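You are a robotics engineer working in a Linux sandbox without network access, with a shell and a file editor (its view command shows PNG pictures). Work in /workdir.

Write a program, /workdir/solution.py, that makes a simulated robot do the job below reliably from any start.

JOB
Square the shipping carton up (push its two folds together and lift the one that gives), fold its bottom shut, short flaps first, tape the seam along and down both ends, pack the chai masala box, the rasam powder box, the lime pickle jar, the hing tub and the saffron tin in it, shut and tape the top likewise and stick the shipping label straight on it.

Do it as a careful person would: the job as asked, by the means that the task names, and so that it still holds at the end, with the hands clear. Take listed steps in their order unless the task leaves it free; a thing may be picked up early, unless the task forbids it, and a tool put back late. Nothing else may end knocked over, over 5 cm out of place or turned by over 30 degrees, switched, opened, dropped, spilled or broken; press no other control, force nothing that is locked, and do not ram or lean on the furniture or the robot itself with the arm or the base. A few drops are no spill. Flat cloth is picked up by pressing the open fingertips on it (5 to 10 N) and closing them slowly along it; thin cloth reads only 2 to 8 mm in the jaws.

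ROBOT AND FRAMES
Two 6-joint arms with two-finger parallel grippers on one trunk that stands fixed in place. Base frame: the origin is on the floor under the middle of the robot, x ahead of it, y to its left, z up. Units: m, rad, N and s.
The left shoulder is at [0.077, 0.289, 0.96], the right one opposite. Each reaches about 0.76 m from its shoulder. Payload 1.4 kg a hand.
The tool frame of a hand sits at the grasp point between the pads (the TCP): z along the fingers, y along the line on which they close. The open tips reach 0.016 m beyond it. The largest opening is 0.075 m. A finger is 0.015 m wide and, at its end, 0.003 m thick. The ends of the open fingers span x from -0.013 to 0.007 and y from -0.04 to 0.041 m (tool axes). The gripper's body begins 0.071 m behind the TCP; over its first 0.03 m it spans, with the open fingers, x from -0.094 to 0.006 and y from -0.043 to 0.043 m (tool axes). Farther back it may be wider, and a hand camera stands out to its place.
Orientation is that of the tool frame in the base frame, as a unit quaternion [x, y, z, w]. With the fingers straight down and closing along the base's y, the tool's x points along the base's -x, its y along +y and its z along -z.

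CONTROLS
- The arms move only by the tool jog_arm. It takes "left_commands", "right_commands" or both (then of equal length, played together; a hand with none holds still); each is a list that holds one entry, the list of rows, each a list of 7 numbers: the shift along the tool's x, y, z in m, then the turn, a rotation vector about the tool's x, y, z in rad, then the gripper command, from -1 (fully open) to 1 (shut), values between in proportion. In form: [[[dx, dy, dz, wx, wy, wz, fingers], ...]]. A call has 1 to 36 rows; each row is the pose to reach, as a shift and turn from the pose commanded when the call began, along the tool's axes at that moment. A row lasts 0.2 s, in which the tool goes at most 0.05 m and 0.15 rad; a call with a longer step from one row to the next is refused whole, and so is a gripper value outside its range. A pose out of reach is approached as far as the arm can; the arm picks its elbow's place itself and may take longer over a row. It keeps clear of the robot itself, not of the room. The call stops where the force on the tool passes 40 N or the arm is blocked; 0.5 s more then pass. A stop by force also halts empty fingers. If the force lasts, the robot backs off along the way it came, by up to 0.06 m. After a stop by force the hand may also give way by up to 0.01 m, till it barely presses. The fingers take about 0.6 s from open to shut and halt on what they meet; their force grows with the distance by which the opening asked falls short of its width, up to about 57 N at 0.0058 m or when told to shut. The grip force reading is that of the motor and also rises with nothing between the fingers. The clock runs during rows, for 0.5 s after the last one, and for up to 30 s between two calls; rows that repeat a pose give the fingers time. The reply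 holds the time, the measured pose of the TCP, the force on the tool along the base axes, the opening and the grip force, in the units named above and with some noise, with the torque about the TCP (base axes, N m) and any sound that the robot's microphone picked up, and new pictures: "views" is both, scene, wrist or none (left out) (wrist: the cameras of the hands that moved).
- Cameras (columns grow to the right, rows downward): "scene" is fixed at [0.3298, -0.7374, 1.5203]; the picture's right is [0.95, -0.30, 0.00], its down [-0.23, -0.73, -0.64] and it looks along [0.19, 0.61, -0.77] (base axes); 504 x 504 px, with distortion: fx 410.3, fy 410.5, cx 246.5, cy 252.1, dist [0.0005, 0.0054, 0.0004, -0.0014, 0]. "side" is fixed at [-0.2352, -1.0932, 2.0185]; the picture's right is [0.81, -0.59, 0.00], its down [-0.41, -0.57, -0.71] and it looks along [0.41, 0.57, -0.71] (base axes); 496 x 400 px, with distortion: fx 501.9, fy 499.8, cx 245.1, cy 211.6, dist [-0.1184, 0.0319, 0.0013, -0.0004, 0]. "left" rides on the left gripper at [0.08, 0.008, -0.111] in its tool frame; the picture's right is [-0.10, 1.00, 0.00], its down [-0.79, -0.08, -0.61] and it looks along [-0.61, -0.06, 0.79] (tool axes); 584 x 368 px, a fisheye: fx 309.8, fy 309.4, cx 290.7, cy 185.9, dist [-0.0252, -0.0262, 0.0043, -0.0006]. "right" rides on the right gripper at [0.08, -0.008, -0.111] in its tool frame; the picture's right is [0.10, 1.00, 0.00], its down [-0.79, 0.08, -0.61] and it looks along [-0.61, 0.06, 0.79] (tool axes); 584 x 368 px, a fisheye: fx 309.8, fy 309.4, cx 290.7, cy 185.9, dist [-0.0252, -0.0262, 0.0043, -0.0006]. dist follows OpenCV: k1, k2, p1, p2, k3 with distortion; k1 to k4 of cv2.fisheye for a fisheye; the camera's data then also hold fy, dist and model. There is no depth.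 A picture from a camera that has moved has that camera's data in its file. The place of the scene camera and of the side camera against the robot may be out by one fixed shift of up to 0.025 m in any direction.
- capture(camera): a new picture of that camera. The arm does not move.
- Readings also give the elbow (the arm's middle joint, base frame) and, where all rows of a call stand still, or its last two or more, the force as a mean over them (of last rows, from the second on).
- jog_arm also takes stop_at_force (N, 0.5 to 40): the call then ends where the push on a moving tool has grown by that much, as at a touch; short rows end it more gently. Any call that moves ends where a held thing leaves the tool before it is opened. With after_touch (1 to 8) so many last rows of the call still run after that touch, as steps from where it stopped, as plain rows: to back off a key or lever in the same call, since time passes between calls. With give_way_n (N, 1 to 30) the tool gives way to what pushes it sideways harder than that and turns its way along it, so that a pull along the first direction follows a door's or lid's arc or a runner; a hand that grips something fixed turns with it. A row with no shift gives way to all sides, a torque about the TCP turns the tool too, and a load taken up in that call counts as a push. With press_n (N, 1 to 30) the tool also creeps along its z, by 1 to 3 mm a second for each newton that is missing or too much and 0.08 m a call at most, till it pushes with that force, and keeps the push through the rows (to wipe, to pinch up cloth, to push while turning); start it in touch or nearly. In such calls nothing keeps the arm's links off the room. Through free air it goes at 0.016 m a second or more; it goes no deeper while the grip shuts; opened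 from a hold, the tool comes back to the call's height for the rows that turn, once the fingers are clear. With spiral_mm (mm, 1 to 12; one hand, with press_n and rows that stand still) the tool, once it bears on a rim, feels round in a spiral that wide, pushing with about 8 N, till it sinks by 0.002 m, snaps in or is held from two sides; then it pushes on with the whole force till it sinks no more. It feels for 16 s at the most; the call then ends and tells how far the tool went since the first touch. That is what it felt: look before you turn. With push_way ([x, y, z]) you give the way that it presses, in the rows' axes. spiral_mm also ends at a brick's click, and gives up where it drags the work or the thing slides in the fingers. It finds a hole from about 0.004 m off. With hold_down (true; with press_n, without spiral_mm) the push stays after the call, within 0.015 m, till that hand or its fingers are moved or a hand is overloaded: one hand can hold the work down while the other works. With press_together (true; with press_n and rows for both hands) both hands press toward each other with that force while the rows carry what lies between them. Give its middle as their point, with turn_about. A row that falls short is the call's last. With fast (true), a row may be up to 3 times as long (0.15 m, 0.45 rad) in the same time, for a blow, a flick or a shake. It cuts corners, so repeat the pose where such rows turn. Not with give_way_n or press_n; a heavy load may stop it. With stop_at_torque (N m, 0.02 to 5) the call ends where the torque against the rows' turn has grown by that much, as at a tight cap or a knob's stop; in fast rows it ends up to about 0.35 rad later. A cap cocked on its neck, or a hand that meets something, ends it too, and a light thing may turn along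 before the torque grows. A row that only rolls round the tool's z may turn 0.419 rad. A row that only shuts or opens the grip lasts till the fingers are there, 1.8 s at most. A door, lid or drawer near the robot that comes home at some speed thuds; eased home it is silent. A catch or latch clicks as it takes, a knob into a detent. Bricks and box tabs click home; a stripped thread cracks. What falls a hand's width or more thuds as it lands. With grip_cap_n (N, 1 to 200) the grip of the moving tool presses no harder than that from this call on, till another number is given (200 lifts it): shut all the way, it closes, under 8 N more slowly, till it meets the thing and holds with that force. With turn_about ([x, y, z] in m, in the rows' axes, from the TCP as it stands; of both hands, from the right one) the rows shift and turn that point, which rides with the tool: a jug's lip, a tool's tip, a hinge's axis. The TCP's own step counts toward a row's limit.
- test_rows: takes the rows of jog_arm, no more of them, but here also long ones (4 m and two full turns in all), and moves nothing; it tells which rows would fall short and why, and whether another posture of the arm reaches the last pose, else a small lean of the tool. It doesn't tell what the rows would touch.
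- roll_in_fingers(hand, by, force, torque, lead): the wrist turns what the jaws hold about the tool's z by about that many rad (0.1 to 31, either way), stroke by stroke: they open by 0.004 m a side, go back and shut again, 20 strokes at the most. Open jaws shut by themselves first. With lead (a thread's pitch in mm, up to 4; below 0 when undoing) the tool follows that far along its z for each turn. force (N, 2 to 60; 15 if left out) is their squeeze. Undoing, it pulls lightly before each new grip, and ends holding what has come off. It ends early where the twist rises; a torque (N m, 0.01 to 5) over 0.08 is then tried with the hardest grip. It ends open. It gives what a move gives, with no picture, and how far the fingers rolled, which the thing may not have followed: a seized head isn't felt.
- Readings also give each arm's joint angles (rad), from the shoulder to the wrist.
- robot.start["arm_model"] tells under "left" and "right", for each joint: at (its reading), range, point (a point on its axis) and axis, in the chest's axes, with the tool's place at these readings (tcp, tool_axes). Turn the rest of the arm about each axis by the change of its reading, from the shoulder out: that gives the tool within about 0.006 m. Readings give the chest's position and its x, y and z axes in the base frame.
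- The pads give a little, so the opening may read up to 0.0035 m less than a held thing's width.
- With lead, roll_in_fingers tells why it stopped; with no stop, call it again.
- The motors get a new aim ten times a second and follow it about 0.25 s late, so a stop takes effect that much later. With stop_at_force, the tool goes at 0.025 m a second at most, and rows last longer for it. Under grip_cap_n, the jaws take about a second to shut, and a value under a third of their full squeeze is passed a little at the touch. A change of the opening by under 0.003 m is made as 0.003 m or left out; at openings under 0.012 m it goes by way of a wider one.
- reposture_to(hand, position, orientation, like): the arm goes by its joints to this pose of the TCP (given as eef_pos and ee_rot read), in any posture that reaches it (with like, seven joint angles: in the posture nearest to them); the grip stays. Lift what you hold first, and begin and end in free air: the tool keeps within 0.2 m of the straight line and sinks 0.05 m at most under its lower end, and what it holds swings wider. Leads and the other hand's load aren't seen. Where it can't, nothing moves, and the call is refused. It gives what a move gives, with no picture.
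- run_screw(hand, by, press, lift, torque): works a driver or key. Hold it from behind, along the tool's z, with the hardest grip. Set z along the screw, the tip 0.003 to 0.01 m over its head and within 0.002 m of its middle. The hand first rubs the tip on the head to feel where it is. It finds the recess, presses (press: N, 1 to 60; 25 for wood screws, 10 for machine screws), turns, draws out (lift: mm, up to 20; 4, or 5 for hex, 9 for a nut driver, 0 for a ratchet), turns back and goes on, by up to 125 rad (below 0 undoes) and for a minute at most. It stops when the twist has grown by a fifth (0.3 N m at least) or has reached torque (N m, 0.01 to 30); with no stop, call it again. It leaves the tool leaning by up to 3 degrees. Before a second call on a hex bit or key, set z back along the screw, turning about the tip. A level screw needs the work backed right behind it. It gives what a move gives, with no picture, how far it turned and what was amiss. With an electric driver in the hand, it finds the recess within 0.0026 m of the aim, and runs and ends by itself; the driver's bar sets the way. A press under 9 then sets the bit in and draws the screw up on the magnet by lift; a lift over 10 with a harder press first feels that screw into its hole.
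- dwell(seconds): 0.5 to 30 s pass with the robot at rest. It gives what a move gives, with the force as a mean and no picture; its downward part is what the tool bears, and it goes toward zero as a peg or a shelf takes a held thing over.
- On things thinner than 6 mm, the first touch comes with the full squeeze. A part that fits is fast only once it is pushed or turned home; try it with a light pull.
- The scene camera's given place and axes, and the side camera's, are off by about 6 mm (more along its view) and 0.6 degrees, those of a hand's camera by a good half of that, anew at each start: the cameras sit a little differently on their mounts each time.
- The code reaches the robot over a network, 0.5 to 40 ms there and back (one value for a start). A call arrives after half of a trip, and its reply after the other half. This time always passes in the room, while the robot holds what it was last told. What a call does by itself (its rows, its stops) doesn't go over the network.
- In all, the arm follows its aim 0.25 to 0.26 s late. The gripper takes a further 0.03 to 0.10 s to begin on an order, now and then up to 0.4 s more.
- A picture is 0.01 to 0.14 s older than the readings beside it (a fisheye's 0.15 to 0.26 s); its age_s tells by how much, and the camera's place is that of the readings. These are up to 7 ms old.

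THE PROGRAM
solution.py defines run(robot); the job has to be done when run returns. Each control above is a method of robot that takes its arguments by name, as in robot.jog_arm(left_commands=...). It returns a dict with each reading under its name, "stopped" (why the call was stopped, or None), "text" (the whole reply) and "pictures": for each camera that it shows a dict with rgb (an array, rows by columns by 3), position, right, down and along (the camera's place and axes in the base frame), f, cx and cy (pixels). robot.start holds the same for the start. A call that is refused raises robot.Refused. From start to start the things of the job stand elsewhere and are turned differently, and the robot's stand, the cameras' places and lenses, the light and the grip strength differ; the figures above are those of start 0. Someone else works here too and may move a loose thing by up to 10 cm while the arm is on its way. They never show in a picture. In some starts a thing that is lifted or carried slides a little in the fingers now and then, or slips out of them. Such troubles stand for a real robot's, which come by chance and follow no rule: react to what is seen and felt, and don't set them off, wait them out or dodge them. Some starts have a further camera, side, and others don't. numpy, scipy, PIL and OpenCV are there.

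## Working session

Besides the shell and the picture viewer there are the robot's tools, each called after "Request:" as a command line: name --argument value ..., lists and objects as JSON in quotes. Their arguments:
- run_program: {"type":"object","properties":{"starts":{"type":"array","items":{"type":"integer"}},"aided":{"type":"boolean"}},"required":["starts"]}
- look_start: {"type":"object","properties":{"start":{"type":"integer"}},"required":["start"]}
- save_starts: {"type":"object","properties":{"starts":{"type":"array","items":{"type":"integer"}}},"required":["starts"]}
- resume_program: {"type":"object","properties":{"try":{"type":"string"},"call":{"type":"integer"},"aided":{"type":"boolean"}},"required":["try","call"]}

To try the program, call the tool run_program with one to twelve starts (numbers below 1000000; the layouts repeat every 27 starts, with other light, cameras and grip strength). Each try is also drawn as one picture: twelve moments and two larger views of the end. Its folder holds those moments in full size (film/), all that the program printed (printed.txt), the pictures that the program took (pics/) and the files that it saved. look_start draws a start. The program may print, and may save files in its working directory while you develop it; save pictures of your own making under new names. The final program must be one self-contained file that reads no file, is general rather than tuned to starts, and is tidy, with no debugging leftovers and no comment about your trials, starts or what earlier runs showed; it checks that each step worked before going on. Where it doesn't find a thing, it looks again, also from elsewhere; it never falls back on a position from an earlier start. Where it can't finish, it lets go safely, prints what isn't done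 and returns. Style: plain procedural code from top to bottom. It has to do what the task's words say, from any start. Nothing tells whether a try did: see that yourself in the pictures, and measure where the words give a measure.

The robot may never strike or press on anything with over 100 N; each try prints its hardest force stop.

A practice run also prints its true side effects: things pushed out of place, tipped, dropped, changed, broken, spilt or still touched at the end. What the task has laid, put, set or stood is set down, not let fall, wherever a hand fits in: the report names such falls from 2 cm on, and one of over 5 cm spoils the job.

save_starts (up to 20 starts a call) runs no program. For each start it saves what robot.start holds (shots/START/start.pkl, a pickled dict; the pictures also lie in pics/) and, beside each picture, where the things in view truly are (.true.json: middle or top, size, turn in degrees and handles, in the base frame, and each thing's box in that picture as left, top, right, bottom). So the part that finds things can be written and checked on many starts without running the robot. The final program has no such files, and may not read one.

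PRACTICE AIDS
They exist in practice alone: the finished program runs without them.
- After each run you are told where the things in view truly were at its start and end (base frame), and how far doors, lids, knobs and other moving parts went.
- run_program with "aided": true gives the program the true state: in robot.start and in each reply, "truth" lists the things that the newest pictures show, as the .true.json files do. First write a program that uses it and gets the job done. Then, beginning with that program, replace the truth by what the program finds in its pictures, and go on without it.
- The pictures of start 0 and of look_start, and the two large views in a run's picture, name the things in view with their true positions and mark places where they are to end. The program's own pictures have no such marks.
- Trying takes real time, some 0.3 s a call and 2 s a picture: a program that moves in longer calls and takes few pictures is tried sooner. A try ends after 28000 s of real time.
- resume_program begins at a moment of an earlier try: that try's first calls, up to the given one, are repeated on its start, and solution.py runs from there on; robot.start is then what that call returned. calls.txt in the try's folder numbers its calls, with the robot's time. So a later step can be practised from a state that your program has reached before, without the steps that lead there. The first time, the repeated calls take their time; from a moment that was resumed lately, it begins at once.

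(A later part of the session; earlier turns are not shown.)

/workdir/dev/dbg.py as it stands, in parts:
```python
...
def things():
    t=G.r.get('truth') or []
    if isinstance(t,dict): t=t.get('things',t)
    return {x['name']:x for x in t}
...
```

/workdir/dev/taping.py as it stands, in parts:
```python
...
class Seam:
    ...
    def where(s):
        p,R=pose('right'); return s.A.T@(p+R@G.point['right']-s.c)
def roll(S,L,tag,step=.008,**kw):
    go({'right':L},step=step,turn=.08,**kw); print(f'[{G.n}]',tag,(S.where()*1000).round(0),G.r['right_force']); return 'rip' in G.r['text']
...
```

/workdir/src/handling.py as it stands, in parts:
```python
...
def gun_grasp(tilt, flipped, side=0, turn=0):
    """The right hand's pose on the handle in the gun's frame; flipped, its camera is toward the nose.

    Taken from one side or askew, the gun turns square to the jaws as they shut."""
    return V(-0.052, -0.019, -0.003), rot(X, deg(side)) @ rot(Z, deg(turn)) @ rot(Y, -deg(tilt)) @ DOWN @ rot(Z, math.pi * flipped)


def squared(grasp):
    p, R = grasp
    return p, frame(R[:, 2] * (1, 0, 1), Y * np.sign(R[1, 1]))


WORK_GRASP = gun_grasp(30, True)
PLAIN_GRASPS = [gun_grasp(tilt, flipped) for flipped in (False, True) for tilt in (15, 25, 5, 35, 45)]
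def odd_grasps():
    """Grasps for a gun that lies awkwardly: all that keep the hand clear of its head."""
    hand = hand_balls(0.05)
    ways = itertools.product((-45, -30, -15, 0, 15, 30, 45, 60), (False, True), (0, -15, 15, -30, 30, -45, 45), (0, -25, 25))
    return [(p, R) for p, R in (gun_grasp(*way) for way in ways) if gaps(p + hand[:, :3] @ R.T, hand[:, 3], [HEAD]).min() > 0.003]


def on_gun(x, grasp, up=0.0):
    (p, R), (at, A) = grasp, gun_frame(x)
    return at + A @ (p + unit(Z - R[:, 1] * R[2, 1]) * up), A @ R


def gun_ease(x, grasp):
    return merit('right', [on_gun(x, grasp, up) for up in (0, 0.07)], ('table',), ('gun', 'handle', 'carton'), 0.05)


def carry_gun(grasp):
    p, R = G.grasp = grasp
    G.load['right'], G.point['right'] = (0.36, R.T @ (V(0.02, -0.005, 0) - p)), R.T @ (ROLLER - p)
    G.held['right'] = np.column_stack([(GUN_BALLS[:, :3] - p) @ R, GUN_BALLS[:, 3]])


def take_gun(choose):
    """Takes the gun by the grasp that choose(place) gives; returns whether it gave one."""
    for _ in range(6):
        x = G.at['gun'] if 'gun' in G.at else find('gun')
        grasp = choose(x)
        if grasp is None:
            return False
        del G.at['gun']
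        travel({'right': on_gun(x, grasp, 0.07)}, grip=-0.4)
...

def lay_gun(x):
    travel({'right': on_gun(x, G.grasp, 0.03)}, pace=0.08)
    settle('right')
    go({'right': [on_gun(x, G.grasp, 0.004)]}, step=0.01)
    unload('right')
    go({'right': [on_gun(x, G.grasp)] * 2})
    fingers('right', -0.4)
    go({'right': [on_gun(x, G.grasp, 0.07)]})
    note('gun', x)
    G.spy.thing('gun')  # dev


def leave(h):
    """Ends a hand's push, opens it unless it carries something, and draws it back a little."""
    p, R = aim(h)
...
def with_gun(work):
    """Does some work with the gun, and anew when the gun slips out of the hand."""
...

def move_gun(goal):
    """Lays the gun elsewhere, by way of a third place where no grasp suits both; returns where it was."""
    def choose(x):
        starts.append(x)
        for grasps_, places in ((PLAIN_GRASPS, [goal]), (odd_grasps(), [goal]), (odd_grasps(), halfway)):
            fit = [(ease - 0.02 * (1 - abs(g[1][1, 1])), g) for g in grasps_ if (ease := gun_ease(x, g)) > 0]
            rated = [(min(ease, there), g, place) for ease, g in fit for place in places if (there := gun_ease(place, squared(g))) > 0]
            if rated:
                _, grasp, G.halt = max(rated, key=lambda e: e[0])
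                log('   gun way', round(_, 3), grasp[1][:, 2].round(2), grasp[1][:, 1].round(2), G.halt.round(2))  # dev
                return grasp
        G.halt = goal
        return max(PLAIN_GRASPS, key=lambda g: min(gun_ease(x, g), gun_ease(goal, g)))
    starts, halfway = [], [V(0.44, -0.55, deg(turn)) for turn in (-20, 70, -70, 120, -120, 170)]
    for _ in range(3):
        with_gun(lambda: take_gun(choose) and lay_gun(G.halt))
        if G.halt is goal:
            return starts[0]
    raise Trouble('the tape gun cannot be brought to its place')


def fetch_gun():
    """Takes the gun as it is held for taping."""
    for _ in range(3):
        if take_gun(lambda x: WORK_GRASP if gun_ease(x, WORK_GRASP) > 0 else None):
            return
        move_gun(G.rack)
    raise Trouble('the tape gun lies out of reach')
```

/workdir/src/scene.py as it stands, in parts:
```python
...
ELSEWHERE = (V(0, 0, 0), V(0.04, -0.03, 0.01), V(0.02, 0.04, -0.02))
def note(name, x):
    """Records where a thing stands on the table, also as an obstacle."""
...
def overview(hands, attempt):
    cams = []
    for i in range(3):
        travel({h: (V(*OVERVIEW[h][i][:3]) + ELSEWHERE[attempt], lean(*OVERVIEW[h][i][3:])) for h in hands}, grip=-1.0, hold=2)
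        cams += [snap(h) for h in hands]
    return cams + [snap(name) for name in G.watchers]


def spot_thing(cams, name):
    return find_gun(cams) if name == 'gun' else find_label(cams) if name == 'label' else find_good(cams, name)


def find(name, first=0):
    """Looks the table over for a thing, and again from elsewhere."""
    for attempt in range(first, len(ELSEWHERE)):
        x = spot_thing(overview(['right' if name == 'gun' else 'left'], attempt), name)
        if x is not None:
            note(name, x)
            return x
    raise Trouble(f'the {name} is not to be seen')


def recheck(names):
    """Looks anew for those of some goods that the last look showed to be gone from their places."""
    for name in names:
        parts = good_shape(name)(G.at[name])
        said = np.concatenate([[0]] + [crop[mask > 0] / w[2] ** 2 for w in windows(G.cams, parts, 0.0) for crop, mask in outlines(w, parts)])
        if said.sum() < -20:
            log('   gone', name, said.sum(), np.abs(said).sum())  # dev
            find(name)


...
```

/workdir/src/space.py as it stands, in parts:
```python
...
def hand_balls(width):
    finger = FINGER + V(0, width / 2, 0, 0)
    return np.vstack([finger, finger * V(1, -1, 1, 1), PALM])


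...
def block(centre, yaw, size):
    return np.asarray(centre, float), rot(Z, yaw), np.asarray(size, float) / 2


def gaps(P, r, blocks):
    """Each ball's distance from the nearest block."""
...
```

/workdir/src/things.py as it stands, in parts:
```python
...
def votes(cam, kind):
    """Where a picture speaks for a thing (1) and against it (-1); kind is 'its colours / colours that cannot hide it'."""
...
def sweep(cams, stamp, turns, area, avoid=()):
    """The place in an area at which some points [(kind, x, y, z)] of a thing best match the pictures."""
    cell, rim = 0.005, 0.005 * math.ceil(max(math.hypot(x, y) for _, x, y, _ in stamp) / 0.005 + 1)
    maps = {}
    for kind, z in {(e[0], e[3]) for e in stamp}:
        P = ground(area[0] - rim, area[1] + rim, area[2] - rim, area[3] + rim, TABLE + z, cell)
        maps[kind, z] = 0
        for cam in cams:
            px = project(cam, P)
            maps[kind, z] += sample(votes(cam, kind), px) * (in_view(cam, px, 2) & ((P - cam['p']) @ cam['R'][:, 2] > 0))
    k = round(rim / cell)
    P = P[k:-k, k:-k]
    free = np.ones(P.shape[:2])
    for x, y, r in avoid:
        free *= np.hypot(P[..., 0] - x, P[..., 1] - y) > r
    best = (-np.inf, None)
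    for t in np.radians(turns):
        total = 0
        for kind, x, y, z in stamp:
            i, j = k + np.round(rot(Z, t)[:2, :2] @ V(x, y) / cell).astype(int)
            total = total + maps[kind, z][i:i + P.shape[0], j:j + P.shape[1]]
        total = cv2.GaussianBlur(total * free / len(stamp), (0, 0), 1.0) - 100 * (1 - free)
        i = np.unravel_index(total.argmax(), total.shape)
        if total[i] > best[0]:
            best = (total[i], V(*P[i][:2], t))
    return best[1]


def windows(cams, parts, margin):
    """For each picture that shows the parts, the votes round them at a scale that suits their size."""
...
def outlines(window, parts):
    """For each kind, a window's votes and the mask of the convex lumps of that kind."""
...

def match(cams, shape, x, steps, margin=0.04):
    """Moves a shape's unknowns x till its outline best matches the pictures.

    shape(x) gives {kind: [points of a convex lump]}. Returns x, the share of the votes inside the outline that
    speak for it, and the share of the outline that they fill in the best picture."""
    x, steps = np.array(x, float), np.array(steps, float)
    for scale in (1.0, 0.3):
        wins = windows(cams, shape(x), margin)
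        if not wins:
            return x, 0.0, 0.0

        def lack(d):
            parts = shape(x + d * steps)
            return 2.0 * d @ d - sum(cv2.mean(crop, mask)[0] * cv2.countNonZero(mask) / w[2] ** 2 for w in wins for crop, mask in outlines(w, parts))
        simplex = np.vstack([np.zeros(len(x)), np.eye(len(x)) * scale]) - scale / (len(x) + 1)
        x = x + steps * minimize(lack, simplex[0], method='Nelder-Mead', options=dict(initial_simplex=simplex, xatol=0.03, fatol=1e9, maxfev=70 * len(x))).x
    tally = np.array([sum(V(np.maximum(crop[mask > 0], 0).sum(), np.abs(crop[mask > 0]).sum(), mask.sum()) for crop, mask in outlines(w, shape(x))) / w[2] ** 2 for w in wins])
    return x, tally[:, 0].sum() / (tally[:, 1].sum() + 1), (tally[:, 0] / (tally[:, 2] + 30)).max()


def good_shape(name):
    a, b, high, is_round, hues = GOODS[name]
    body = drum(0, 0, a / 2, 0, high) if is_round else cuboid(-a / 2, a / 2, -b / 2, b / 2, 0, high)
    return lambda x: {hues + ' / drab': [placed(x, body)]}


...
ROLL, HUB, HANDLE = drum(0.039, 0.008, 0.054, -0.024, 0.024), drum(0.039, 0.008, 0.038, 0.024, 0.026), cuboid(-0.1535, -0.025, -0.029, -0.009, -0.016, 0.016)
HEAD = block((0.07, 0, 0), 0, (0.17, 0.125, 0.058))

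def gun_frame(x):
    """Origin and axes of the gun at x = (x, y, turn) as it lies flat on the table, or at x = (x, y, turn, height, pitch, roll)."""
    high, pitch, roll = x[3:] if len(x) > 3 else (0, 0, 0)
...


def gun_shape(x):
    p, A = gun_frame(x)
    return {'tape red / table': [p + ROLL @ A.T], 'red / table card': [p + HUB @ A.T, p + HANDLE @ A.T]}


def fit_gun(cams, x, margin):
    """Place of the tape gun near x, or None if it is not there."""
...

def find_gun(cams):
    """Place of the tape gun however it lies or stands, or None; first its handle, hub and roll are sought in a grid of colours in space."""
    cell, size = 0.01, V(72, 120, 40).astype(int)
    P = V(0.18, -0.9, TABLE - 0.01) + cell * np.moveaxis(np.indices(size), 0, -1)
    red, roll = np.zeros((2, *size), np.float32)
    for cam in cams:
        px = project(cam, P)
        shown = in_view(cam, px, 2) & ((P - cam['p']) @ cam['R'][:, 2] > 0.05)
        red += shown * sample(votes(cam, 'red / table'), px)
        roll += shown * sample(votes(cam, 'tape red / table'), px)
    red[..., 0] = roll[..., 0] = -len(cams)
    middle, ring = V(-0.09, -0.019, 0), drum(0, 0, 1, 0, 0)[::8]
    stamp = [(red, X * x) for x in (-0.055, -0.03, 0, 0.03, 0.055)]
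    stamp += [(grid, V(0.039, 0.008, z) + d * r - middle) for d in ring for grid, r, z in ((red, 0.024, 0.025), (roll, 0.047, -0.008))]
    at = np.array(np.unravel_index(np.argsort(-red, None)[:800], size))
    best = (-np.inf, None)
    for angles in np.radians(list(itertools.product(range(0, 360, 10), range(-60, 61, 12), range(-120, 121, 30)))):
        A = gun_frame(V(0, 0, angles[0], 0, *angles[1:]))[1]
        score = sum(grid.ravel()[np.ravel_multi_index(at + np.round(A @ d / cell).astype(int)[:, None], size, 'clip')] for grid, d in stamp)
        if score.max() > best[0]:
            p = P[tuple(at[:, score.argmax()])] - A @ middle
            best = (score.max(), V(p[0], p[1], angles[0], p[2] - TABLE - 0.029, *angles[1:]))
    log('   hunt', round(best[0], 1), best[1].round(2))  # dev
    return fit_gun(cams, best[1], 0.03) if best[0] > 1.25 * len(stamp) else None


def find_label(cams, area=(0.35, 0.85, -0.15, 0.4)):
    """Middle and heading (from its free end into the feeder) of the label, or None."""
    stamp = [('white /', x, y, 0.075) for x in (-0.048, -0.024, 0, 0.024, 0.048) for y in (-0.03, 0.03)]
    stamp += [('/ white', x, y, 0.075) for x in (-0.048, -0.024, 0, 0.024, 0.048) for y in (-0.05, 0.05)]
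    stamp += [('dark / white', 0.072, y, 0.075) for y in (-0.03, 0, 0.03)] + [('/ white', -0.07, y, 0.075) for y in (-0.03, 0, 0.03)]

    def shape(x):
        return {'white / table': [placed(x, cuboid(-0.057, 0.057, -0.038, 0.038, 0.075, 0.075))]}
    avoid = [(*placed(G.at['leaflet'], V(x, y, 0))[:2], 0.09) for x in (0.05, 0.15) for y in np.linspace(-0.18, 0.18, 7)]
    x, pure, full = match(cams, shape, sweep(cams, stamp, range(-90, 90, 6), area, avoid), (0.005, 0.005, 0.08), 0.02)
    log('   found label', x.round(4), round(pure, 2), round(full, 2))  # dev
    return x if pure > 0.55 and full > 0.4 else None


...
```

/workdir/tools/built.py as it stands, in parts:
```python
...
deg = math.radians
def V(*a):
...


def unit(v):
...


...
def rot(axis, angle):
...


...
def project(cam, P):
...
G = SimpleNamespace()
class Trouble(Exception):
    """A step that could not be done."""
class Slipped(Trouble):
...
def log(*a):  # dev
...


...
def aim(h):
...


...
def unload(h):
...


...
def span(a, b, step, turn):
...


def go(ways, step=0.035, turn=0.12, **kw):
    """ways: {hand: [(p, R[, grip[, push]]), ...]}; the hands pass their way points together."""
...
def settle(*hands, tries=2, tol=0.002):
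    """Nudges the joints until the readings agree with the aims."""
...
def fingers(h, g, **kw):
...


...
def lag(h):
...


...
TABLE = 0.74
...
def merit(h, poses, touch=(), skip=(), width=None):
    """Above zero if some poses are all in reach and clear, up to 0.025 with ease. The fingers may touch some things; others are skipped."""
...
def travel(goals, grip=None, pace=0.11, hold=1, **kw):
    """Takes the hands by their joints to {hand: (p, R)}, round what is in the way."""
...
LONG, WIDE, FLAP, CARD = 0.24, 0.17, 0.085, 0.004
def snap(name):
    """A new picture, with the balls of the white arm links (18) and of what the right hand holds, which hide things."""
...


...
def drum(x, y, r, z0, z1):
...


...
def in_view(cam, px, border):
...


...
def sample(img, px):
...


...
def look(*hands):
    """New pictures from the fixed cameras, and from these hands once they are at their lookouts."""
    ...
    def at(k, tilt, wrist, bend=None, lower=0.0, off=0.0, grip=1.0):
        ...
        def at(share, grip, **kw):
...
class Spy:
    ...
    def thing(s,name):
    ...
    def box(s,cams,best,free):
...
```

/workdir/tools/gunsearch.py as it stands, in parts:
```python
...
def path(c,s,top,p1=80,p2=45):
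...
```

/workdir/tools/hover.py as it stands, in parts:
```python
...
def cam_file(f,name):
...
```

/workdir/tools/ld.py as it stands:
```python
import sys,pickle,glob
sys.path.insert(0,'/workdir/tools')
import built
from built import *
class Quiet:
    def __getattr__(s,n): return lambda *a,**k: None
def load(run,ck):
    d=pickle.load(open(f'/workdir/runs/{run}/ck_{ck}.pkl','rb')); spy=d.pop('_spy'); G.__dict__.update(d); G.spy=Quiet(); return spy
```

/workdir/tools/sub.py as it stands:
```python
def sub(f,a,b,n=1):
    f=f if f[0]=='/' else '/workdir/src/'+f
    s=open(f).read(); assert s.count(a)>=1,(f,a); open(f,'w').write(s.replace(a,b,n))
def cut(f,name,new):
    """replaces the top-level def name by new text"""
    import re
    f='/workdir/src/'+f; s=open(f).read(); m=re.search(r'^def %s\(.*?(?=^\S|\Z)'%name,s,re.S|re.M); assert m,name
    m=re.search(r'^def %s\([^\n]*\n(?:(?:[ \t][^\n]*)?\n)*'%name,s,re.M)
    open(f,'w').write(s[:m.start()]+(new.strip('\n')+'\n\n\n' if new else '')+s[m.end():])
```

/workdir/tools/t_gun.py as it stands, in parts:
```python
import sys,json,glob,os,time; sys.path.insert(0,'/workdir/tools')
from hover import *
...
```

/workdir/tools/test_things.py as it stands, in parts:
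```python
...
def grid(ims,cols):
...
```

```bash
cd /workdir; cat > /tmp/e7.py <<'EOF'
import sys; sys.path.insert(0,'/workdir/tools')
from sub import *
cut('things.py','fit_gun','''def fit_gun(cams, guesses, margin):
    """Place of the tape gun near one of some guesses, or None if it is not there."""
    fits = [match(cams, gun_shape, x, (0.006, 0.006, 0.06, 0.008, 0.08, 0.15)[:len(x)], margin) for x in guesses]
    x, pure, full = max(fits, key=lambda e: e[1] + e[2])
    log('   found gun', x.round(3), round(pure, 2), round(full, 2))  # dev
    if len(x) > 3 and x[3] < 0.015 and gun_frame(x)[1][2, 2] > 0.94:
        return fit_gun(cams, [x[:3]], margin)
    return x if pure > (0.8 if len(x) == 3 else 0.88) and full > 0.4 else None
''')
s=open('/workdir/src/things.py').read(); i=s.index('    best = (-np.inf, None)\n    for angles'); j=s.index('def find_label')
s=s[:i]+'''    rated, guesses = [], []
    for turn, pitch, side in np.radians(list(itertools.product(range(-180, 180, 10), range(-60, 61, 12), range(-120, 121, 30)))):
        A = gun_frame((0, 0, turn, 0, pitch, side))[1]
        score = sum(grid.ravel()[np.ravel_multi_index(at + np.round(A @ d / cell).astype(int)[:, None], size, 'clip')] for grid, d in stamp)
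        p = P[tuple(at[:, score.argmax()])] - A @ middle
        rated.append((score.max(), A, V(p[0], p[1], turn, p[2] - TABLE - 0.029, pitch, side)))
    for score, A, x in sorted(rated, key=lambda e: -e[0])[:600]:
        if score > 1.25 * len(stamp) and len(guesses) < 5 and all(np.trace(A.T @ gun_frame(y)[1]) < 2.4 for y in guesses):
            guesses.append(x)
            log('   hunt', round(score, 1), x.round(2))  # dev
    return fit_gun(cams, guesses, 0.03) if guesses else None


'''+s[j:]
open('/workdir/src/things.py','w').write(s)
sub('handling.py','(0, -15, 15, -30, 30, -45, 45), (0, -25, 25))','range(-105, 106, 15), (0, -25, 25))')
sub('handling.py','''    Taken from one side or askew, the gun turns square to the jaws as they shut."""''','''    Taken from one side or askew, the gun may turn square to the jaws as they shut."""''')
cut('handling.py','on_gun','''def on_gun(x, grasp, back=0.0):
    """The right hand's pose for a grasp on the gun at x, or backed off from there."""
    (p, R), (at, A) = grasp, gun_frame(x)
    out = unit(np.cross(X, R[:, 1]))
    return at + A @ (p - out * np.sign(out @ R[:, 2]) * back), A @ R
''')
cut('handling.py','gun_ease','''def gun_ease(x, grasp):
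    return merit('right', [on_gun(x, grasp, back) for back in (0, 0.07)], ('table', 'leaflet'), ('gun', 'handle', 'carton'), 0.05)
''')
cut('handling.py','take_gun','''def grip_gun(x, grasp):
    """Takes the gun's handle and lifts it; returns whether that worked, else the hand backs off."""
    go({'right': [on_gun(x, grasp, back) for back in (0.05, 0)]}, step=0.015)
    settle('right')
    if lag('right')[2] < 0.008:
        fingers('right', 1.0)
        log('   gripped gun', G.r['right_width'], G.r['right_grasp_force'])  # dev
        if 0.0175 < G.r['right_width'] < (0.0255 if abs(grasp[1][1, 1]) > 0.999 else 0.042):
            del G.blocks['gun'], G.blocks['handle']
            carry_gun(grasp)
            p, R = aim('right')
            go({'right': [(p + Z * (0.03 + 0.04 * abs(R[2, 1])), R)] * 2}, step=0.01)
            log('   lifted gun', G.r['right_width'])  # dev
            carry_gun(squared(grasp) if G.r['right_width'] < 0.0255 else grasp)
            return True
        fingers('right', -0.4)
    go({'right': [on_gun(x, grasp, 0.07)]})
    return False


def take_gun(choose):
    """Takes the gun by the grasp that choose(place) gives; returns whether it gave one."""
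    for _ in range(6):
        x = G.at['gun'] if 'gun' in G.at else find('gun')
        grasp = choose(x)
        if grasp is None:
            return False
        del G.at['gun']
        travel({'right': on_gun(x, grasp, 0.07)}, grip=-0.4)
        settle('right')
        seen = fit_gun([snap(n) for n in ('right', *G.watchers)], [x], 0.03)
        if seen is None:
            continue
        G.at['gun'] = seen; G.spy.thing('gun'); del G.at['gun']  # dev
        if span(on_gun(x, grasp), on_gun(seen, grasp), 0.025, 0.25) > 1:
            note('gun', seen)
        elif grip_gun(seen, grasp):
            return True
    raise Trouble('the tape gun could not be picked up')
''')
cut('handling.py','lay_gun','''def lay_gun(x):
    def above(up):
        p, R = on_gun(x, G.grasp)
        return p + Z * up, R
    travel({'right': above(0.03)}, pace=0.08)
    settle('right')
    go({'right': [above(0.004)]}, step=0.01)
    unload('right')
    go({'right': [above(0.0)] * 2})
    fingers('right', -0.4)
    go({'right': [on_gun(x, G.grasp, 0.07)]})
    note('gun', x[:3])
    G.spy.thing('gun')  # dev
''')
cut('handling.py','move_gun','''def move_gun(goal):
    """Lays the gun elsewhere; returns where it was.

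    Where no grasp suits both places, it is laid at a third one first, tipped on an edge if need be."""
    def choose(x):
        starts.append(x)
        grasp = max(PLAIN_GRASPS, key=lambda g: min(gun_ease(x, g), gun_ease(goal, g)))
        if len(x) > 3 or min(gun_ease(x, grasp), gun_ease(goal, grasp)) < 0:
            grasp = max(odd_grasps(), key=lambda g: min(gun_ease(x, g), 0.012) + 0.02 * np.abs(g[1][1:, 1]).max() + 0.002 * (gun_ease(goal, g) > 0))
        log('   gun way', round(gun_ease(x, grasp), 3), grasp[1][:, 2].round(2), grasp[1][:, 1].round(2))  # dev
        if gun_ease(x, grasp) < -0.004:
            raise Trouble('the tape gun lies out of reach')
        return grasp

    def work():
        take_gun(choose)
        places = [goal] + [V(0.45, -0.56, deg(turn), high, 0, deg(roll)) for high, roll in ((0, 0), (0.02, 30), (0.024, -30)) for turn in (30, -10, 70, -50, 110, -90, 150, -130, 180)]
        place = max(places, key=lambda x: min(gun_ease(x, G.grasp), 0.0 if x is goal else -1e-6))
        log('   to', place.round(2), round(gun_ease(place, G.grasp), 3))  # dev
        lay_gun(place)
        return place is goal
    starts = []
    for _ in range(4):
        if with_gun(work):
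            return starts[0]
    raise Trouble('the tape gun cannot be brought to its place')
''')
sub('handling.py',"WORK_GRASP if gun_ease(x, WORK_GRASP) > 0 else None","WORK_GRASP if len(x) == 3 and gun_ease(x, WORK_GRASP) > 0 else None")
sub('scene.py','''    for attempt in range(first, len(ELSEWHERE)):
        x = spot_thing(overview(['right' if name == 'gun' else 'left'], attempt), name)
''','''    for attempt in range(first - (name == 'gun' and not first), len(ELSEWHERE)):
        x = spot_thing(look('right') + [snap('left')] if attempt < 0 else overview(['right' if name == 'gun' else 'left'], attempt), name)
''')
EOF
python3 /tmp/e7.py; python3 tools/build.py; python3 tools/t_gun.py | grep -v "hunt"; cat > tools/t_grasp.py <<'EOF'
import sys,time; sys.path.insert(0,'/workdir/tools')
from ld import *
import built as B
load('105_start43','x'); G.say=print; unload('right'); L=pickle.load(open('/tmp/landings.pkl','rb'))
L[105]=V(.745,-.425,1.36,.024,0,-.87); L[100]=V(.658,-.489,1.375); L[104]=V(.557,-.608,1.4)
print(len(odd_grasps()))
def take(choose): G.grasp=choose(G.at['gun'])
def lay(x): G.at['gun']=x[:3]
B.take_gun,B.lay_gun=take,lay
for n,x in L.items():
    t=time.time(); G.at['gun']=x; print(n,x.round(2))
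    try: move_gun(G.rack)
    except Trouble as e: print('    ',e)
    print(f'    {time.time()-t:.1f}s')
EOF
python3 tools/t_grasp.py
```

```text
106
   found gun [ 0.373 -0.087  2.341  0.24   0.835 -1.512] 0.99 0.83
   2.6397902965545654
   found gun [ 0.372 -0.088  2.271  0.24   0.841 -1.549] 0.99 0.84
   2.1957597732543945
107
   found gun [ 0.709 -0.311  1.66  -0.011  0.009  0.006] 0.99 0.84
   found gun [ 0.701 -0.314  1.671] 0.97 0.82
   2.2638354301452637
   found gun [ 0.708 -0.312  1.672 -0.01  -0.003  0.022] 0.98 0.83
   found gun [ 0.701 -0.315  1.673] 0.96 0.82
   1.9224205017089844
108
   found gun [ 0.478 -0.173  0.385  0.188 -0.037  1.506] 0.97 0.83
   2.753668785095215
   found gun [ 0.487 -0.142  0.662  0.136  0.524  1.582] 0.98 0.86
   2.2788214683532715
109
   found gun [ 0.671 -0.394  2.01  -0.006  0.002  0.037] 0.98 0.83
   found gun [ 0.667 -0.395  2.012] 0.97 0.8
   2.357569694519043
   found gun [ 0.669 -0.394  2.023 -0.005 -0.011  0.026] 0.98 0.83
   found gun [ 0.666 -0.395  2.013] 0.97 0.8
   2.010249376296997
110
   found gun [ 0.416 -0.483  1.356  0.025 -0.099 -1.599] 0.97 0.82
   2.174562692642212
   1.21856689453125
111
   found gun [ 0.604 -0.29   2.493  0.006 -0.41  -1.616] 0.97 0.86
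   2.1768147945404053
   found gun [ 0.605 -0.292  2.491  0.003 -0.394 -1.551] 0.97 0.84
   1.6359763145446777
401
106 [ 0.37 -0.09  2.34  0.24  0.84 -1.51]
   gun way 0.021 [ 0.  0. -1.] [ 0. -1.  0.]
   to [ 0.43 -0.65  0.44] 0.017
    0.6s
107 [ 0.7  -0.31  1.67]
   gun way 0.02 [ 0.23 -0.9  -0.36] [ 0.42 -0.23  0.88]
   to [ 0.43 -0.65  0.44] 0.005
    0.5s
108 [ 0.48 -0.17  0.39  0.19 -0.04  1.51]
   gun way -0.002 [ 0.71  0.   -0.71] [0. 1. 0.]
   to [ 0.43 -0.65  0.44] 0.025
    0.6s
109 [ 0.67 -0.39  2.01]
   gun way 0.025 [ 0.   -0.87 -0.5 ] [ 0.   -0.5   0.87]
   to [ 0.43 -0.65  0.44] 0.023
    0.5s
110 [ 0.42 -0.48  1.36  0.03 -0.1  -1.6 ]
   gun way 0.025 [-0.26  0.97 -0.  ] [ 0. -0. -1.]
   to [ 0.45 -0.56 -2.27  0.02  0.   -0.52] 0.022
   gun way 0.025 [ 0.09  0.   -1.  ] [ 0. -1.  0.]
   to [ 0.43 -0.65  0.44] 0.02
    0.7s
111 [ 0.6  -0.29  2.49  0.01 -0.41 -1.62]
   gun way 0.017 [-0.26  0.48 -0.84] [ 0.   -0.87 -0.5 ]
   to [ 0.45 -0.56  2.62  0.    0.    0.  ] 0.025
   gun way 0.025 [-0.26  0.   -0.97] [ 0. -1. -0.]
   to [ 0.43 -0.65  0.44] 0.001
    1.0s
105 [ 0.74 -0.42  1.36  0.02  0.   -0.87]
   gun way 0.025 [-0.26  0.   -0.97] [ 0. -1. -0.]
   to [ 0.43 -0.65  0.44] 0.001
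    0.6s
100 [ 0.66 -0.49  1.38]
   gun way 0.02 [ 0.23 -0.9  -0.36] [ 0.42 -0.23  0.88]
   to [ 0.43 -0.65  0.44] 0.005
    0.5s
104 [ 0.56 -0.61  1.4 ]
   gun way 0.02 [ 0.23 -0.9  -0.36] [ 0.42 -0.23  0.88]
   to [ 0.43 -0.65  0.44] 0.005
    0.5s
```

```bash
cd /workdir; cat > /tmp/e8.py <<'EOF'
import sys; sys.path.insert(0,'/workdir/tools')
from sub import *
cut('handling.py','gun_ease','''def gun_ease(x, grasp):
    """The merit of a grasp on the gun at x; the fingertips may brush what it rests on."""
    poses, under = [on_gun(x, grasp, back) for back in (0, 0.07)], [name for name in G.blocks if name.startswith(('table', 'leaflet', 'flap'))]
    (p, R), hand = poses[0], hand_balls(0.05)
    sunk = -gaps(p + hand[:, :3] @ R.T, hand[:, 3], [G.blocks[name] for name in under]).min()
    return min(merit('right', poses, under, ('gun', 'handle', 'carton'), 0.05), 2 * (0.012 - sunk))
''')
sub('handling.py',"    return V(-0.052, -0.019, -0.003), rot(X, deg(side))","    return V(-0.052, -0.019, -0.003 + abs(side) / 15000), rot(X, deg(side))")
sub('things.py',"    red[..., 0] = roll[..., 0] = -len(cams)\n","""    solid = [G.blocks['table']] + ([block(G.box.c - Z * 0.1, G.box.psi, (WIDE, LONG, 0.2))] if G.box.flaps else [])
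    inside = gaps(P.reshape(-1, 3), 0, solid).reshape(size) < 0
    red[inside] = roll[inside] = -len(cams)
""")
EOF
python3 /tmp/e8.py; python3 tools/build.py; python3 tools/t_gun.py | grep  "found"; python3 tools/t_grasp.py | grep -v "s$"
```

```text
   found gun [ 0.373 -0.087  2.341  0.24   0.835 -1.512] 0.99 0.83
   found gun [ 0.372 -0.088  2.271  0.24   0.841 -1.549] 0.99 0.84
   found gun [ 0.709 -0.311  1.66  -0.011  0.009  0.006] 0.99 0.84
   found gun [ 0.701 -0.314  1.671] 0.97 0.82
   found gun [ 0.708 -0.312  1.672 -0.01  -0.003  0.022] 0.98 0.83
   found gun [ 0.701 -0.315  1.673] 0.96 0.82
   found gun [ 0.53  -0.137 -2.321  0.162 -1.113 -2.017] 0.95 0.86
   found gun [ 0.549 -0.106 -2.207  0.123 -1.02  -2.92 ] 0.95 0.81
   found gun [ 0.671 -0.394  2.01  -0.006  0.002  0.037] 0.98 0.83
   found gun [ 0.667 -0.395  2.012] 0.97 0.8
   found gun [ 0.669 -0.394  2.023 -0.005 -0.011  0.026] 0.98 0.83
   found gun [ 0.666 -0.395  2.013] 0.97 0.8
   found gun [ 0.416 -0.483  1.356  0.025 -0.099 -1.599] 0.97 0.82
   found gun [ 0.604 -0.29   2.493  0.006 -0.41  -1.616] 0.97 0.86
   found gun [ 0.605 -0.292  2.491  0.003 -0.394 -1.551] 0.97 0.84
403
106 [ 0.37 -0.09  2.34  0.24  0.84 -1.51]
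   gun way 0.021 [ 0.  0. -1.] [ 0. -1.  0.]
   to [ 0.43 -0.65  0.44] 0.017
107 [ 0.7  -0.31  1.67]
   gun way 0.005 [ 0.5  -0.75 -0.43] [ 0.    0.5  -0.87]
   to [ 0.43 -0.65  0.44] 0.019
108 [ 0.53 -0.14 -2.32  0.16 -1.11 -2.02]
   gun way -0.017 [-0.5  -0.22 -0.84] [ 0.   -0.97  0.26]
     the tape gun lies out of reach
109 [ 0.67 -0.39  2.01]
   gun way 0.019 [ 0.   -0.87 -0.5 ] [ 0.   -0.5   0.87]
   to [ 0.43 -0.65  0.44] 0.019
110 [ 0.42 -0.48  1.36  0.03 -0.1  -1.6 ]
   gun way 0.025 [-0.26  0.97 -0.  ] [ 0. -0. -1.]
   to [ 0.45 -0.56 -2.27  0.02  0.   -0.52] 0.023
   gun way 0.025 [ 0.09  0.   -1.  ] [ 0. -1.  0.]
   to [ 0.43 -0.65  0.44] 0.02
111 [ 0.6  -0.29  2.49  0.01 -0.41 -1.62]
   gun way 0.022 [-0.5   0.43 -0.75] [ 0.   -0.87 -0.5 ]
   to [ 0.45 -0.56  2.62  0.    0.    0.  ] 0.025
   gun way 0.025 [-0.26  0.   -0.97] [ 0. -1. -0.]
   to [ 0.43 -0.65  0.44] 0.001
105 [ 0.74 -0.42  1.36  0.02  0.   -0.87]
   gun way 0.025 [-0.26  0.   -0.97] [ 0. -1. -0.]
   to [ 0.43 -0.65  0.44] 0.001
100 [ 0.66 -0.49  1.38]
   gun way 0.022 [ 0.23 -0.9  -0.36] [ 0.42 -0.23  0.88]
   to [ 0.43 -0.65  0.44] 0.006
104 [ 0.56 -0.61  1.4 ]
   gun way 0.022 [ 0.23 -0.9  -0.36] [ 0.42 -0.23  0.88]
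   to [ 0.43 -0.65  0.44] 0.006
```

```bash
cd /workdir; cat > /tmp/e9.py <<'EOF'
import sys; sys.path.insert(0,'/workdir/tools')
from sub import *
sub('things.py',"G.box.c - Z * 0.1, G.box.psi","G.box.c - Z * 0.12, G.box.psi")
sub('things.py','''def match(cams, shape''','''def support(cams, parts):
    """The sum of the votes inside the outline of some parts."""
    return sum(crop[mask > 0].sum() / w[2] ** 2 for w in windows(cams, parts, 0.0) for crop, mask in outlines(w, parts))


def match(cams, shape''')
sub('things.py',"""    x, pure, full = max(fits, key=lambda e: e[1] + e[2])
    log('   found gun'""","""    x, pure, full = max(fits, key=lambda e: support(cams, {RED: gun_shape(e[0])[RED]}))
    log('   found gun'""")
sub('things.py',"'red / table card': [p + HUB","RED: [p + HUB")
sub('things.py',"HEAD = block(","RED, HEAD = 'red / table card', block(")
sub('scene.py','''        parts = good_shape(name)(G.at[name])
        said = np.concatenate([[0]] + [crop[mask > 0] / w[2] ** 2 for w in windows(G.cams, parts, 0.0) for crop, mask in outlines(w, parts)])
        if said.sum() < -20:
            log('   gone', name, said.sum(), np.abs(said).sum())  # dev
''','''        if support(G.cams, good_shape(name)(G.at[name])) < -20:
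            log('   gone', name)  # dev
''')
EOF
python3 /tmp/e9.py; python3 tools/build.py; python3 tools/t_gun.py | grep  -A7 "^108" ;python3 tools/t_gun.py | grep  "found"; python3 tools/t_grasp.py | grep -A3 "^108"
cat > tools/t_gun2.py <<'EOF'
from hover import *
import time
for d in sorted(glob.glob('/workdir/runs/10[0-4]_*')):
    run=os.path.basename(d)
    if not os.path.exists(d+'/ck_1.pkl'): continue
    load(run,1); G.say=lambda *a:None; L=open(d+'/log.txt').read(); m=re.search(r'\[(\d+) \d+s\]    found gun \[([^\]]+)\]',L)
    if not m: continue
    x0=V(*map(float,m[2].split())); fs=sorted(f for f in glob.glob(d+'/pics/*.png') if 0<int(os.path.basename(f)[:3])); 
    i=[k for k,f in enumerate(fs) if f.endswith('_scene.png')]; 
    for k in i:
        names=[f[:-4].split('_')[-1] for f in fs[k-6:k]]
        if names==['left','right']*3 and k>8: last=k; break
    else: print(run,'?'); continue
    cams=[cam_file(f,f[:-4].split('_')[-1]) for f in fs[k-6:k+len(G.watchers)]]
    t=time.time(); x=find_gun(cams); print(run,len(cams),None if x is None else ((x[:3]-x0)*(1e3,1e3,57)).round(),None if x is None else len(x),f'{time.time()-t:.1f}s')
EOF
cd tools; python3 t_gun2.py
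```

```text
108
   hunt 33.1 [ 0.48 -0.17  0.35  0.19  0.    1.57]
   hunt 28.3 [ 0.5  -0.17  0.17  0.16  0.    0.  ]
   hunt 28.1 [ 0.54 -0.12 -2.27  0.14 -1.05 -2.09]
   hunt 28.1 [ 0.4  -0.2   1.05  0.2   0.84  2.09]
   hunt 28.0 [ 0.48 -0.17  0.52  0.17 -0.21 -2.09]
   found gun [ 0.479 -0.172  0.405  0.187 -0.031  1.552] 0.98 0.85
   1.9510669708251953
   found gun [ 0.373 -0.087  2.341  0.24   0.835 -1.512] 0.99 0.83
   found gun [ 0.372 -0.088  2.271  0.24   0.841 -1.549] 0.99 0.84
   found gun [ 0.708 -0.312  1.67  -0.01   0.007  0.015] 0.98 0.84
   found gun [ 0.702 -0.315  1.674] 0.97 0.82
   found gun [ 0.708 -0.312  1.672 -0.01  -0.003  0.022] 0.98 0.83
   found gun [ 0.701 -0.315  1.673] 0.96 0.82
   found gun [ 0.479 -0.172  0.405  0.187 -0.031  1.552] 0.98 0.85
   found gun [ 0.48  -0.166  0.564  0.184 -0.085  2.371] 0.92 0.82
   found gun [ 0.671 -0.394  2.01  -0.006  0.002  0.037] 0.98 0.83
   found gun [ 0.667 -0.395  2.012] 0.97 0.8
   found gun [ 0.669 -0.394  2.018 -0.005 -0.     0.029] 0.98 0.82
   found gun [ 0.666 -0.395  2.015] 0.97 0.79
   found gun [ 0.416 -0.483  1.356  0.025 -0.099 -1.599] 0.97 0.82
   found gun [ 0.605 -0.291  2.489  0.005 -0.399 -1.569] 0.97 0.84
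   found gun [ 0.605 -0.292  2.491  0.003 -0.394 -1.551] 0.97 0.84
108 [ 0.48 -0.17  0.4   0.19 -0.03  1.55]
   gun way 0.015 [ 0.5  -0.87 -0.  ] [ 0.  0. -1.]
   to [ 0.45 -0.56  0.52  0.02  0.    0.52] 0.019
   gun way 0.025 [ 0.42  0.   -0.91] [0. 1. 0.]
100_start0 8 [-2.  1. -1.] 3 3.1s
100_start1 8 [-0.  1. -0.] 3 2.8s
100_start12 8 [3. 1. 1.] 3 3.7s
100_start2 8 [ 0.  1. -0.] 3 3.4s
100_start3 8 None None 2.7s
100_start5 8 [-1.  1.  0.] 3 4.7s
100_start7 8 [ 1.  2. -0.] 3 3.5s
100_start9 8 [-0.  3. -1.] 3 3.0s
101_start0 8 [-4.  1. -1.] 3 2.9s
101_start1 8 [-0. -1.  0.] 3 4.1s
101_start19 8 [-1. -1. -1.] 3 3.6s
101_start3 8 [ 0. -3.  6.] 3 3.3s
103_start11 8 [-2.  1. -0.] 3 3.9s
103_start19 8 [-3. -0. -1.] 3 4.0s
103_start23 8 None None 3.9s
103_start7 8 [ 0. -2. -1.] 3 3.8s
104_start39 8 [-1. -1. -0.] 3 5.3s
104_start43 8 None None 3.9s
104_start51 8 [-0.  0.  0.] 3 4.2s
104_start64 8 [-1.  1. -1.] 3 3.5s
```

```bash
cd /workdir/tools; sed -i "s#sorted(glob.glob('/workdir/runs/10\[0-4\]_\*'))#(['/workdir/runs/'+a for a in sys.argv[1:]] or sorted(glob.glob('/workdir/runs/10[0-4]_*')))#; s#t=time.time(); x=find_gun#G.say=print if sys.argv[1:] else G.say; t=time.time(); x=find_gun#; s#print(run,len(cams)#print(run,x0.round(2),len(cams)#" t_gun2.py; python3 t_gun2.py 100_start3 103_start23 104_start43 101_start3
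```

```text
   hunt 25.3 [ 0.55 -0.6   0.35  0.05  1.05  0.  ]
   hunt 25.3 [ 0.55 -0.6   0.7   0.07  0.84 -1.05]
   hunt 23.7 [ 0.55 -0.6   0.87  0.05  0.84 -2.09]
   hunt 22.7 [ 0.54 -0.58  1.22  0.05  1.05  2.09]
   hunt 21.0 [ 0.53 -0.63 -2.09  0.12 -0.84  0.52]
   found gun [ 0.516 -0.658 -2.055  0.139 -0.742  0.835] 0.87 0.77
100_start3 [ 0.53 -0.6   0.27] 8 None None 3.1s
   hunt 24.8 [ 0.47 -0.56 -0.52  0.09  1.05 -1.05]
   hunt 23.7 [ 0.46 -0.56 -2.79  0.17 -1.05  1.05]
   hunt 23.2 [ 0.48 -0.56  0.    0.1   1.05 -2.09]
   hunt 20.9 [ 0.46 -0.55 -2.62  0.17 -1.05  2.09]
   hunt 20.1 [ 0.48 -0.57 -3.14  0.07 -0.63  0.52]
   found gun [ 0.448 -0.558 -2.842  0.159 -0.927  1.783] 0.85 0.76
103_start23 [ 0.48 -0.57  0.06] 8 None None 3.8s
   hunt 23.3 [ 0.46 -0.57  0.    0.06  1.05 -2.09]
   hunt 22.1 [ 0.45 -0.58 -1.05  0.06  1.05 -1.05]
   hunt 21.4 [ 0.46 -0.54  0.87  0.06  1.05 -2.09]
   hunt 21.3 [ 0.46 -0.57 -0.35  0.06  1.05 -1.57]
   hunt 20.6 [ 0.45 -0.58 -3.14  0.11 -1.05  1.57]
   found gun [ 0.436 -0.575 -3.108  0.16  -1.056  1.565] 0.83 0.51
104_start43 [ 0.44 -0.57  0.17] 8 None None 3.6s
   hunt 25.9 [ 0.54 -0.58  0.7   0.05  1.05  0.52]
   hunt 25.2 [ 0.56 -0.6   0.87  0.05  1.05 -0.52]
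   hunt 23.6 [ 0.55 -0.6   0.87  0.08  0.84 -1.57]
   hunt 21.9 [ 0.54 -0.58  1.22  0.05  1.05  2.09]
   hunt 20.6 [ 0.55 -0.69  0.35 -0.02  0.    0.  ]
   found gun [ 0.527 -0.608  0.437 -0.001 -0.026  0.034] 0.99 0.85
   found gun [ 0.526 -0.607  0.378] 0.99 0.83
101_start3 [ 0.53 -0.6   0.27] 8 [ 0. -3.  6.] 3 3.2s
```

```bash
cd /workdir; cat > /tmp/e10.py <<'EOF'
import sys; sys.path.insert(0,'/workdir/tools')
from sub import *
cut('things.py','find_gun','''def find_gun(cams):
    """Place of the tape gun however it lies or stands, or None; first its handle, hub and roll are sought in a grid of votes in space."""
    cell, size = 0.01, (72, 120, 40)
    P = V(0.18, -0.9, TABLE - 0.01) + cell * np.indices(size).reshape(3, -1).T
    red, roll = np.zeros((2, len(P)), np.float32)
    for cam in cams:
        px = project(cam, P)
        shown = in_view(cam, px, 2) & ((P - cam['p']) @ cam['R'][:, 2] > 0.05)
        for grid, kind in ((red, 'red / table'), (roll, 'tape red / table')):
            vote = shown * sample(votes(cam, kind), px)
            grid += np.minimum(vote, 2 * vote)
    solid = [G.blocks['table']] + ([block(G.box.c - Z * 0.12, G.box.psi, (WIDE, LONG, 0.2))] if G.box.flaps else [])
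    red, roll = np.where(gaps(P, 0, solid) < 0, -3, np.clip((red, roll), -3, 3))
    middle, ring = V(-0.09, -0.019, 0), drum(0, 0, 1, 0, 0)[::8]
    stamp = [(red, X * x) for x in (-0.055, -0.03, 0, 0.03, 0.055)]
    stamp += [(grid, V(0.039, 0.008, z) + d * r - middle) for d in ring for grid, r, z in ((red, 0.024, 0.025), (roll, 0.047, -0.008))]
    at, rated, guesses = np.argsort(-red)[:np.clip((red > 1.3).sum(), 1, 6000)], [], []
    for turn, pitch, side in np.radians(list(itertools.product(range(-180, 180, 10), range(-60, 61, 12), range(-120, 121, 30)))):
        A = gun_frame((0, 0, turn, 0, pitch, side))[1]
        score = sum(grid.take(at + int(np.round(A @ d / cell) @ (size[1] * size[2], size[2], 1)), mode='clip') for grid, d in stamp)
        p = P[at[score.argmax()]] - A @ middle
        rated.append((score.max(), A, V(p[0], p[1], turn, p[2] - TABLE - 0.029, pitch, side)))
    for score, A, x in sorted(rated, key=lambda e: -e[0])[:600]:
        if score > 1.25 * len(stamp) and len(guesses) < 5 and all(np.trace(A.T @ gun_frame(y)[1]) < 2.4 for y in guesses):
            guesses.append(x)
            log('   hunt', len(at), round(score, 1), x.round(2))  # dev
    return fit_gun(cams, guesses, 0.03) if guesses else None
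''')
EOF
python3 /tmp/e10.py; python3 tools/build.py; python3 tools/t_gun.py | grep  "found"; cd tools; python3 t_gun2.py 100_start3 103_start23;  python3 t_gun2.py
```

```text
   found gun [ 0.373 -0.086  2.349  0.24   0.835 -1.508] 0.98 0.83
   found gun [ 0.372 -0.088  2.271  0.24   0.841 -1.549] 0.99 0.84
   found gun [ 0.708 -0.312  1.67  -0.01   0.007  0.015] 0.98 0.84
   found gun [ 0.702 -0.315  1.674] 0.97 0.82
   found gun [ 0.708 -0.312  1.672 -0.01  -0.003  0.022] 0.98 0.83
   found gun [ 0.701 -0.315  1.673] 0.96 0.82
   found gun [ 0.479 -0.172  0.405  0.187 -0.031  1.552] 0.98 0.85
   found gun [ 0.48  -0.166  0.564  0.184 -0.085  2.371] 0.92 0.82
   found gun [ 0.671 -0.394  2.01  -0.006  0.002  0.037] 0.98 0.83
   found gun [ 0.667 -0.395  2.012] 0.97 0.8
   found gun [ 0.669 -0.394  2.018 -0.005 -0.     0.029] 0.98 0.82
   found gun [ 0.666 -0.395  2.015] 0.97 0.79
   found gun [ 0.416 -0.483  1.356  0.025 -0.099 -1.599] 0.97 0.82
   found gun [ 0.605 -0.29   2.483  0.004 -0.396 -1.576] 0.97 0.84
   found gun [ 0.605 -0.292  2.491  0.003 -0.394 -1.551] 0.97 0.84
   hunt 1254 27.6 [ 0.53 -0.59  0.35  0.01  0.    0.  ]
   hunt 1254 24.1 [ 0.57 -0.61  1.75  0.   -0.21 -0.52]
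   hunt 1254 23.4 [ 0.53 -0.59  0.35 -0.01  0.   -1.05]
   hunt 1254 22.5 [ 0.54 -0.6   0.35  0.05  1.05 -0.52]
   hunt 1254 20.9 [ 0.57 -0.6   1.75  0.    0.    0.52]
   found gun [ 0.528 -0.608  0.455 -0.001 -0.016  0.035] 0.99 0.81
   found gun [ 0.526 -0.607  0.39 ] 0.98 0.8
100_start3 [ 0.53 -0.6   0.27] 8 [ 0. -3.  7.] 3 3.0s
   hunt 1749 32.3 [ 0.48 -0.57  0.    0.    0.   -0.52]
   hunt 1749 27.8 [ 0.48 -0.56  0.    0.    0.21  0.52]
   hunt 1749 26.7 [ 0.47 -0.56 -0.35  0.08  1.05 -1.05]
   hunt 1749 26.6 [ 0.5  -0.56  0.17  0.04  1.05 -2.09]
   hunt 1749 26.2 [ 0.49 -0.59  0.35  0.   -0.21 -2.09]
   found gun [ 0.474 -0.568  0.051  0.001  0.033 -0.021] 0.98 0.82
   found gun [ 0.475 -0.568  0.08 ] 0.98 0.81
103_start23 [ 0.48 -0.57  0.06] 8 [-4. -2.  1.] 3 3.2s
100_start0 [ 0.54 -0.58  0.18] 8 [-2.  1. -1.] 3 3.4s
100_start1 [ 0.51 -0.58  0.36] 8 [-0.  1. -0.] 3 3.6s
100_start12 [ 0.55 -0.47  0.55] 8 [2. 1. 0.] 3 4.7s
100_start2 [ 0.54 -0.59  0.49] 8 [0. 1. 0.] 3 3.9s
100_start3 [ 0.53 -0.6   0.27] 8 [ 0. -3.  7.] 3 2.8s
100_start5 [ 0.49 -0.52  0.18] 8 [-1.  1.  0.] 3 3.8s
100_start7 [ 0.62 -0.54 -0.05] 8 [ 1.  2. -1.] 3 3.4s
100_start9 [ 0.49 -0.55  0.02] 8 [-1.  3. -1.] 3 3.6s
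101_start0 [ 0.54 -0.58  0.19] 8 [-3.  1. -1.] 3 3.0s
101_start1 [ 0.51 -0.58  0.36] 8 [-0. -0.  0.] 3 3.2s
101_start19 [ 0.59 -0.55 -0.17] 8 [-2. -1. -1.] 3 3.4s
101_start3 [ 0.53 -0.6   0.27] 8 [ 2. -6. 12.] 3 3.1s
103_start11 [ 0.5  -0.56  0.54] 8 [-2.  1. -0.] 3 3.6s
103_start19 [ 0.58 -0.55 -0.17] 8 [-2. -0. -1.] 3 3.5s
103_start23 [ 0.48 -0.57  0.06] 8 [-4. -2.  1.] 3 3.3s
103_start7 [ 0.61 -0.54 -0.06] 8 [ 0. -2. -1.] 3 3.5s
104_start39 [ 0.55 -0.47  0.53] 8 [-1. -1. -0.] 3 4.9s
104_start43 [ 0.44 -0.57  0.17] 8 [ 0. -5.  7.] 3 3.0s
104_start51 [ 0.55 -0.5   0.35] 8 [-0.  0. -0.] 3 3.9s
104_start64 [ 0.58 -0.57 -0.03] 8 [-2.  1. -1.] 3 3.1s
```

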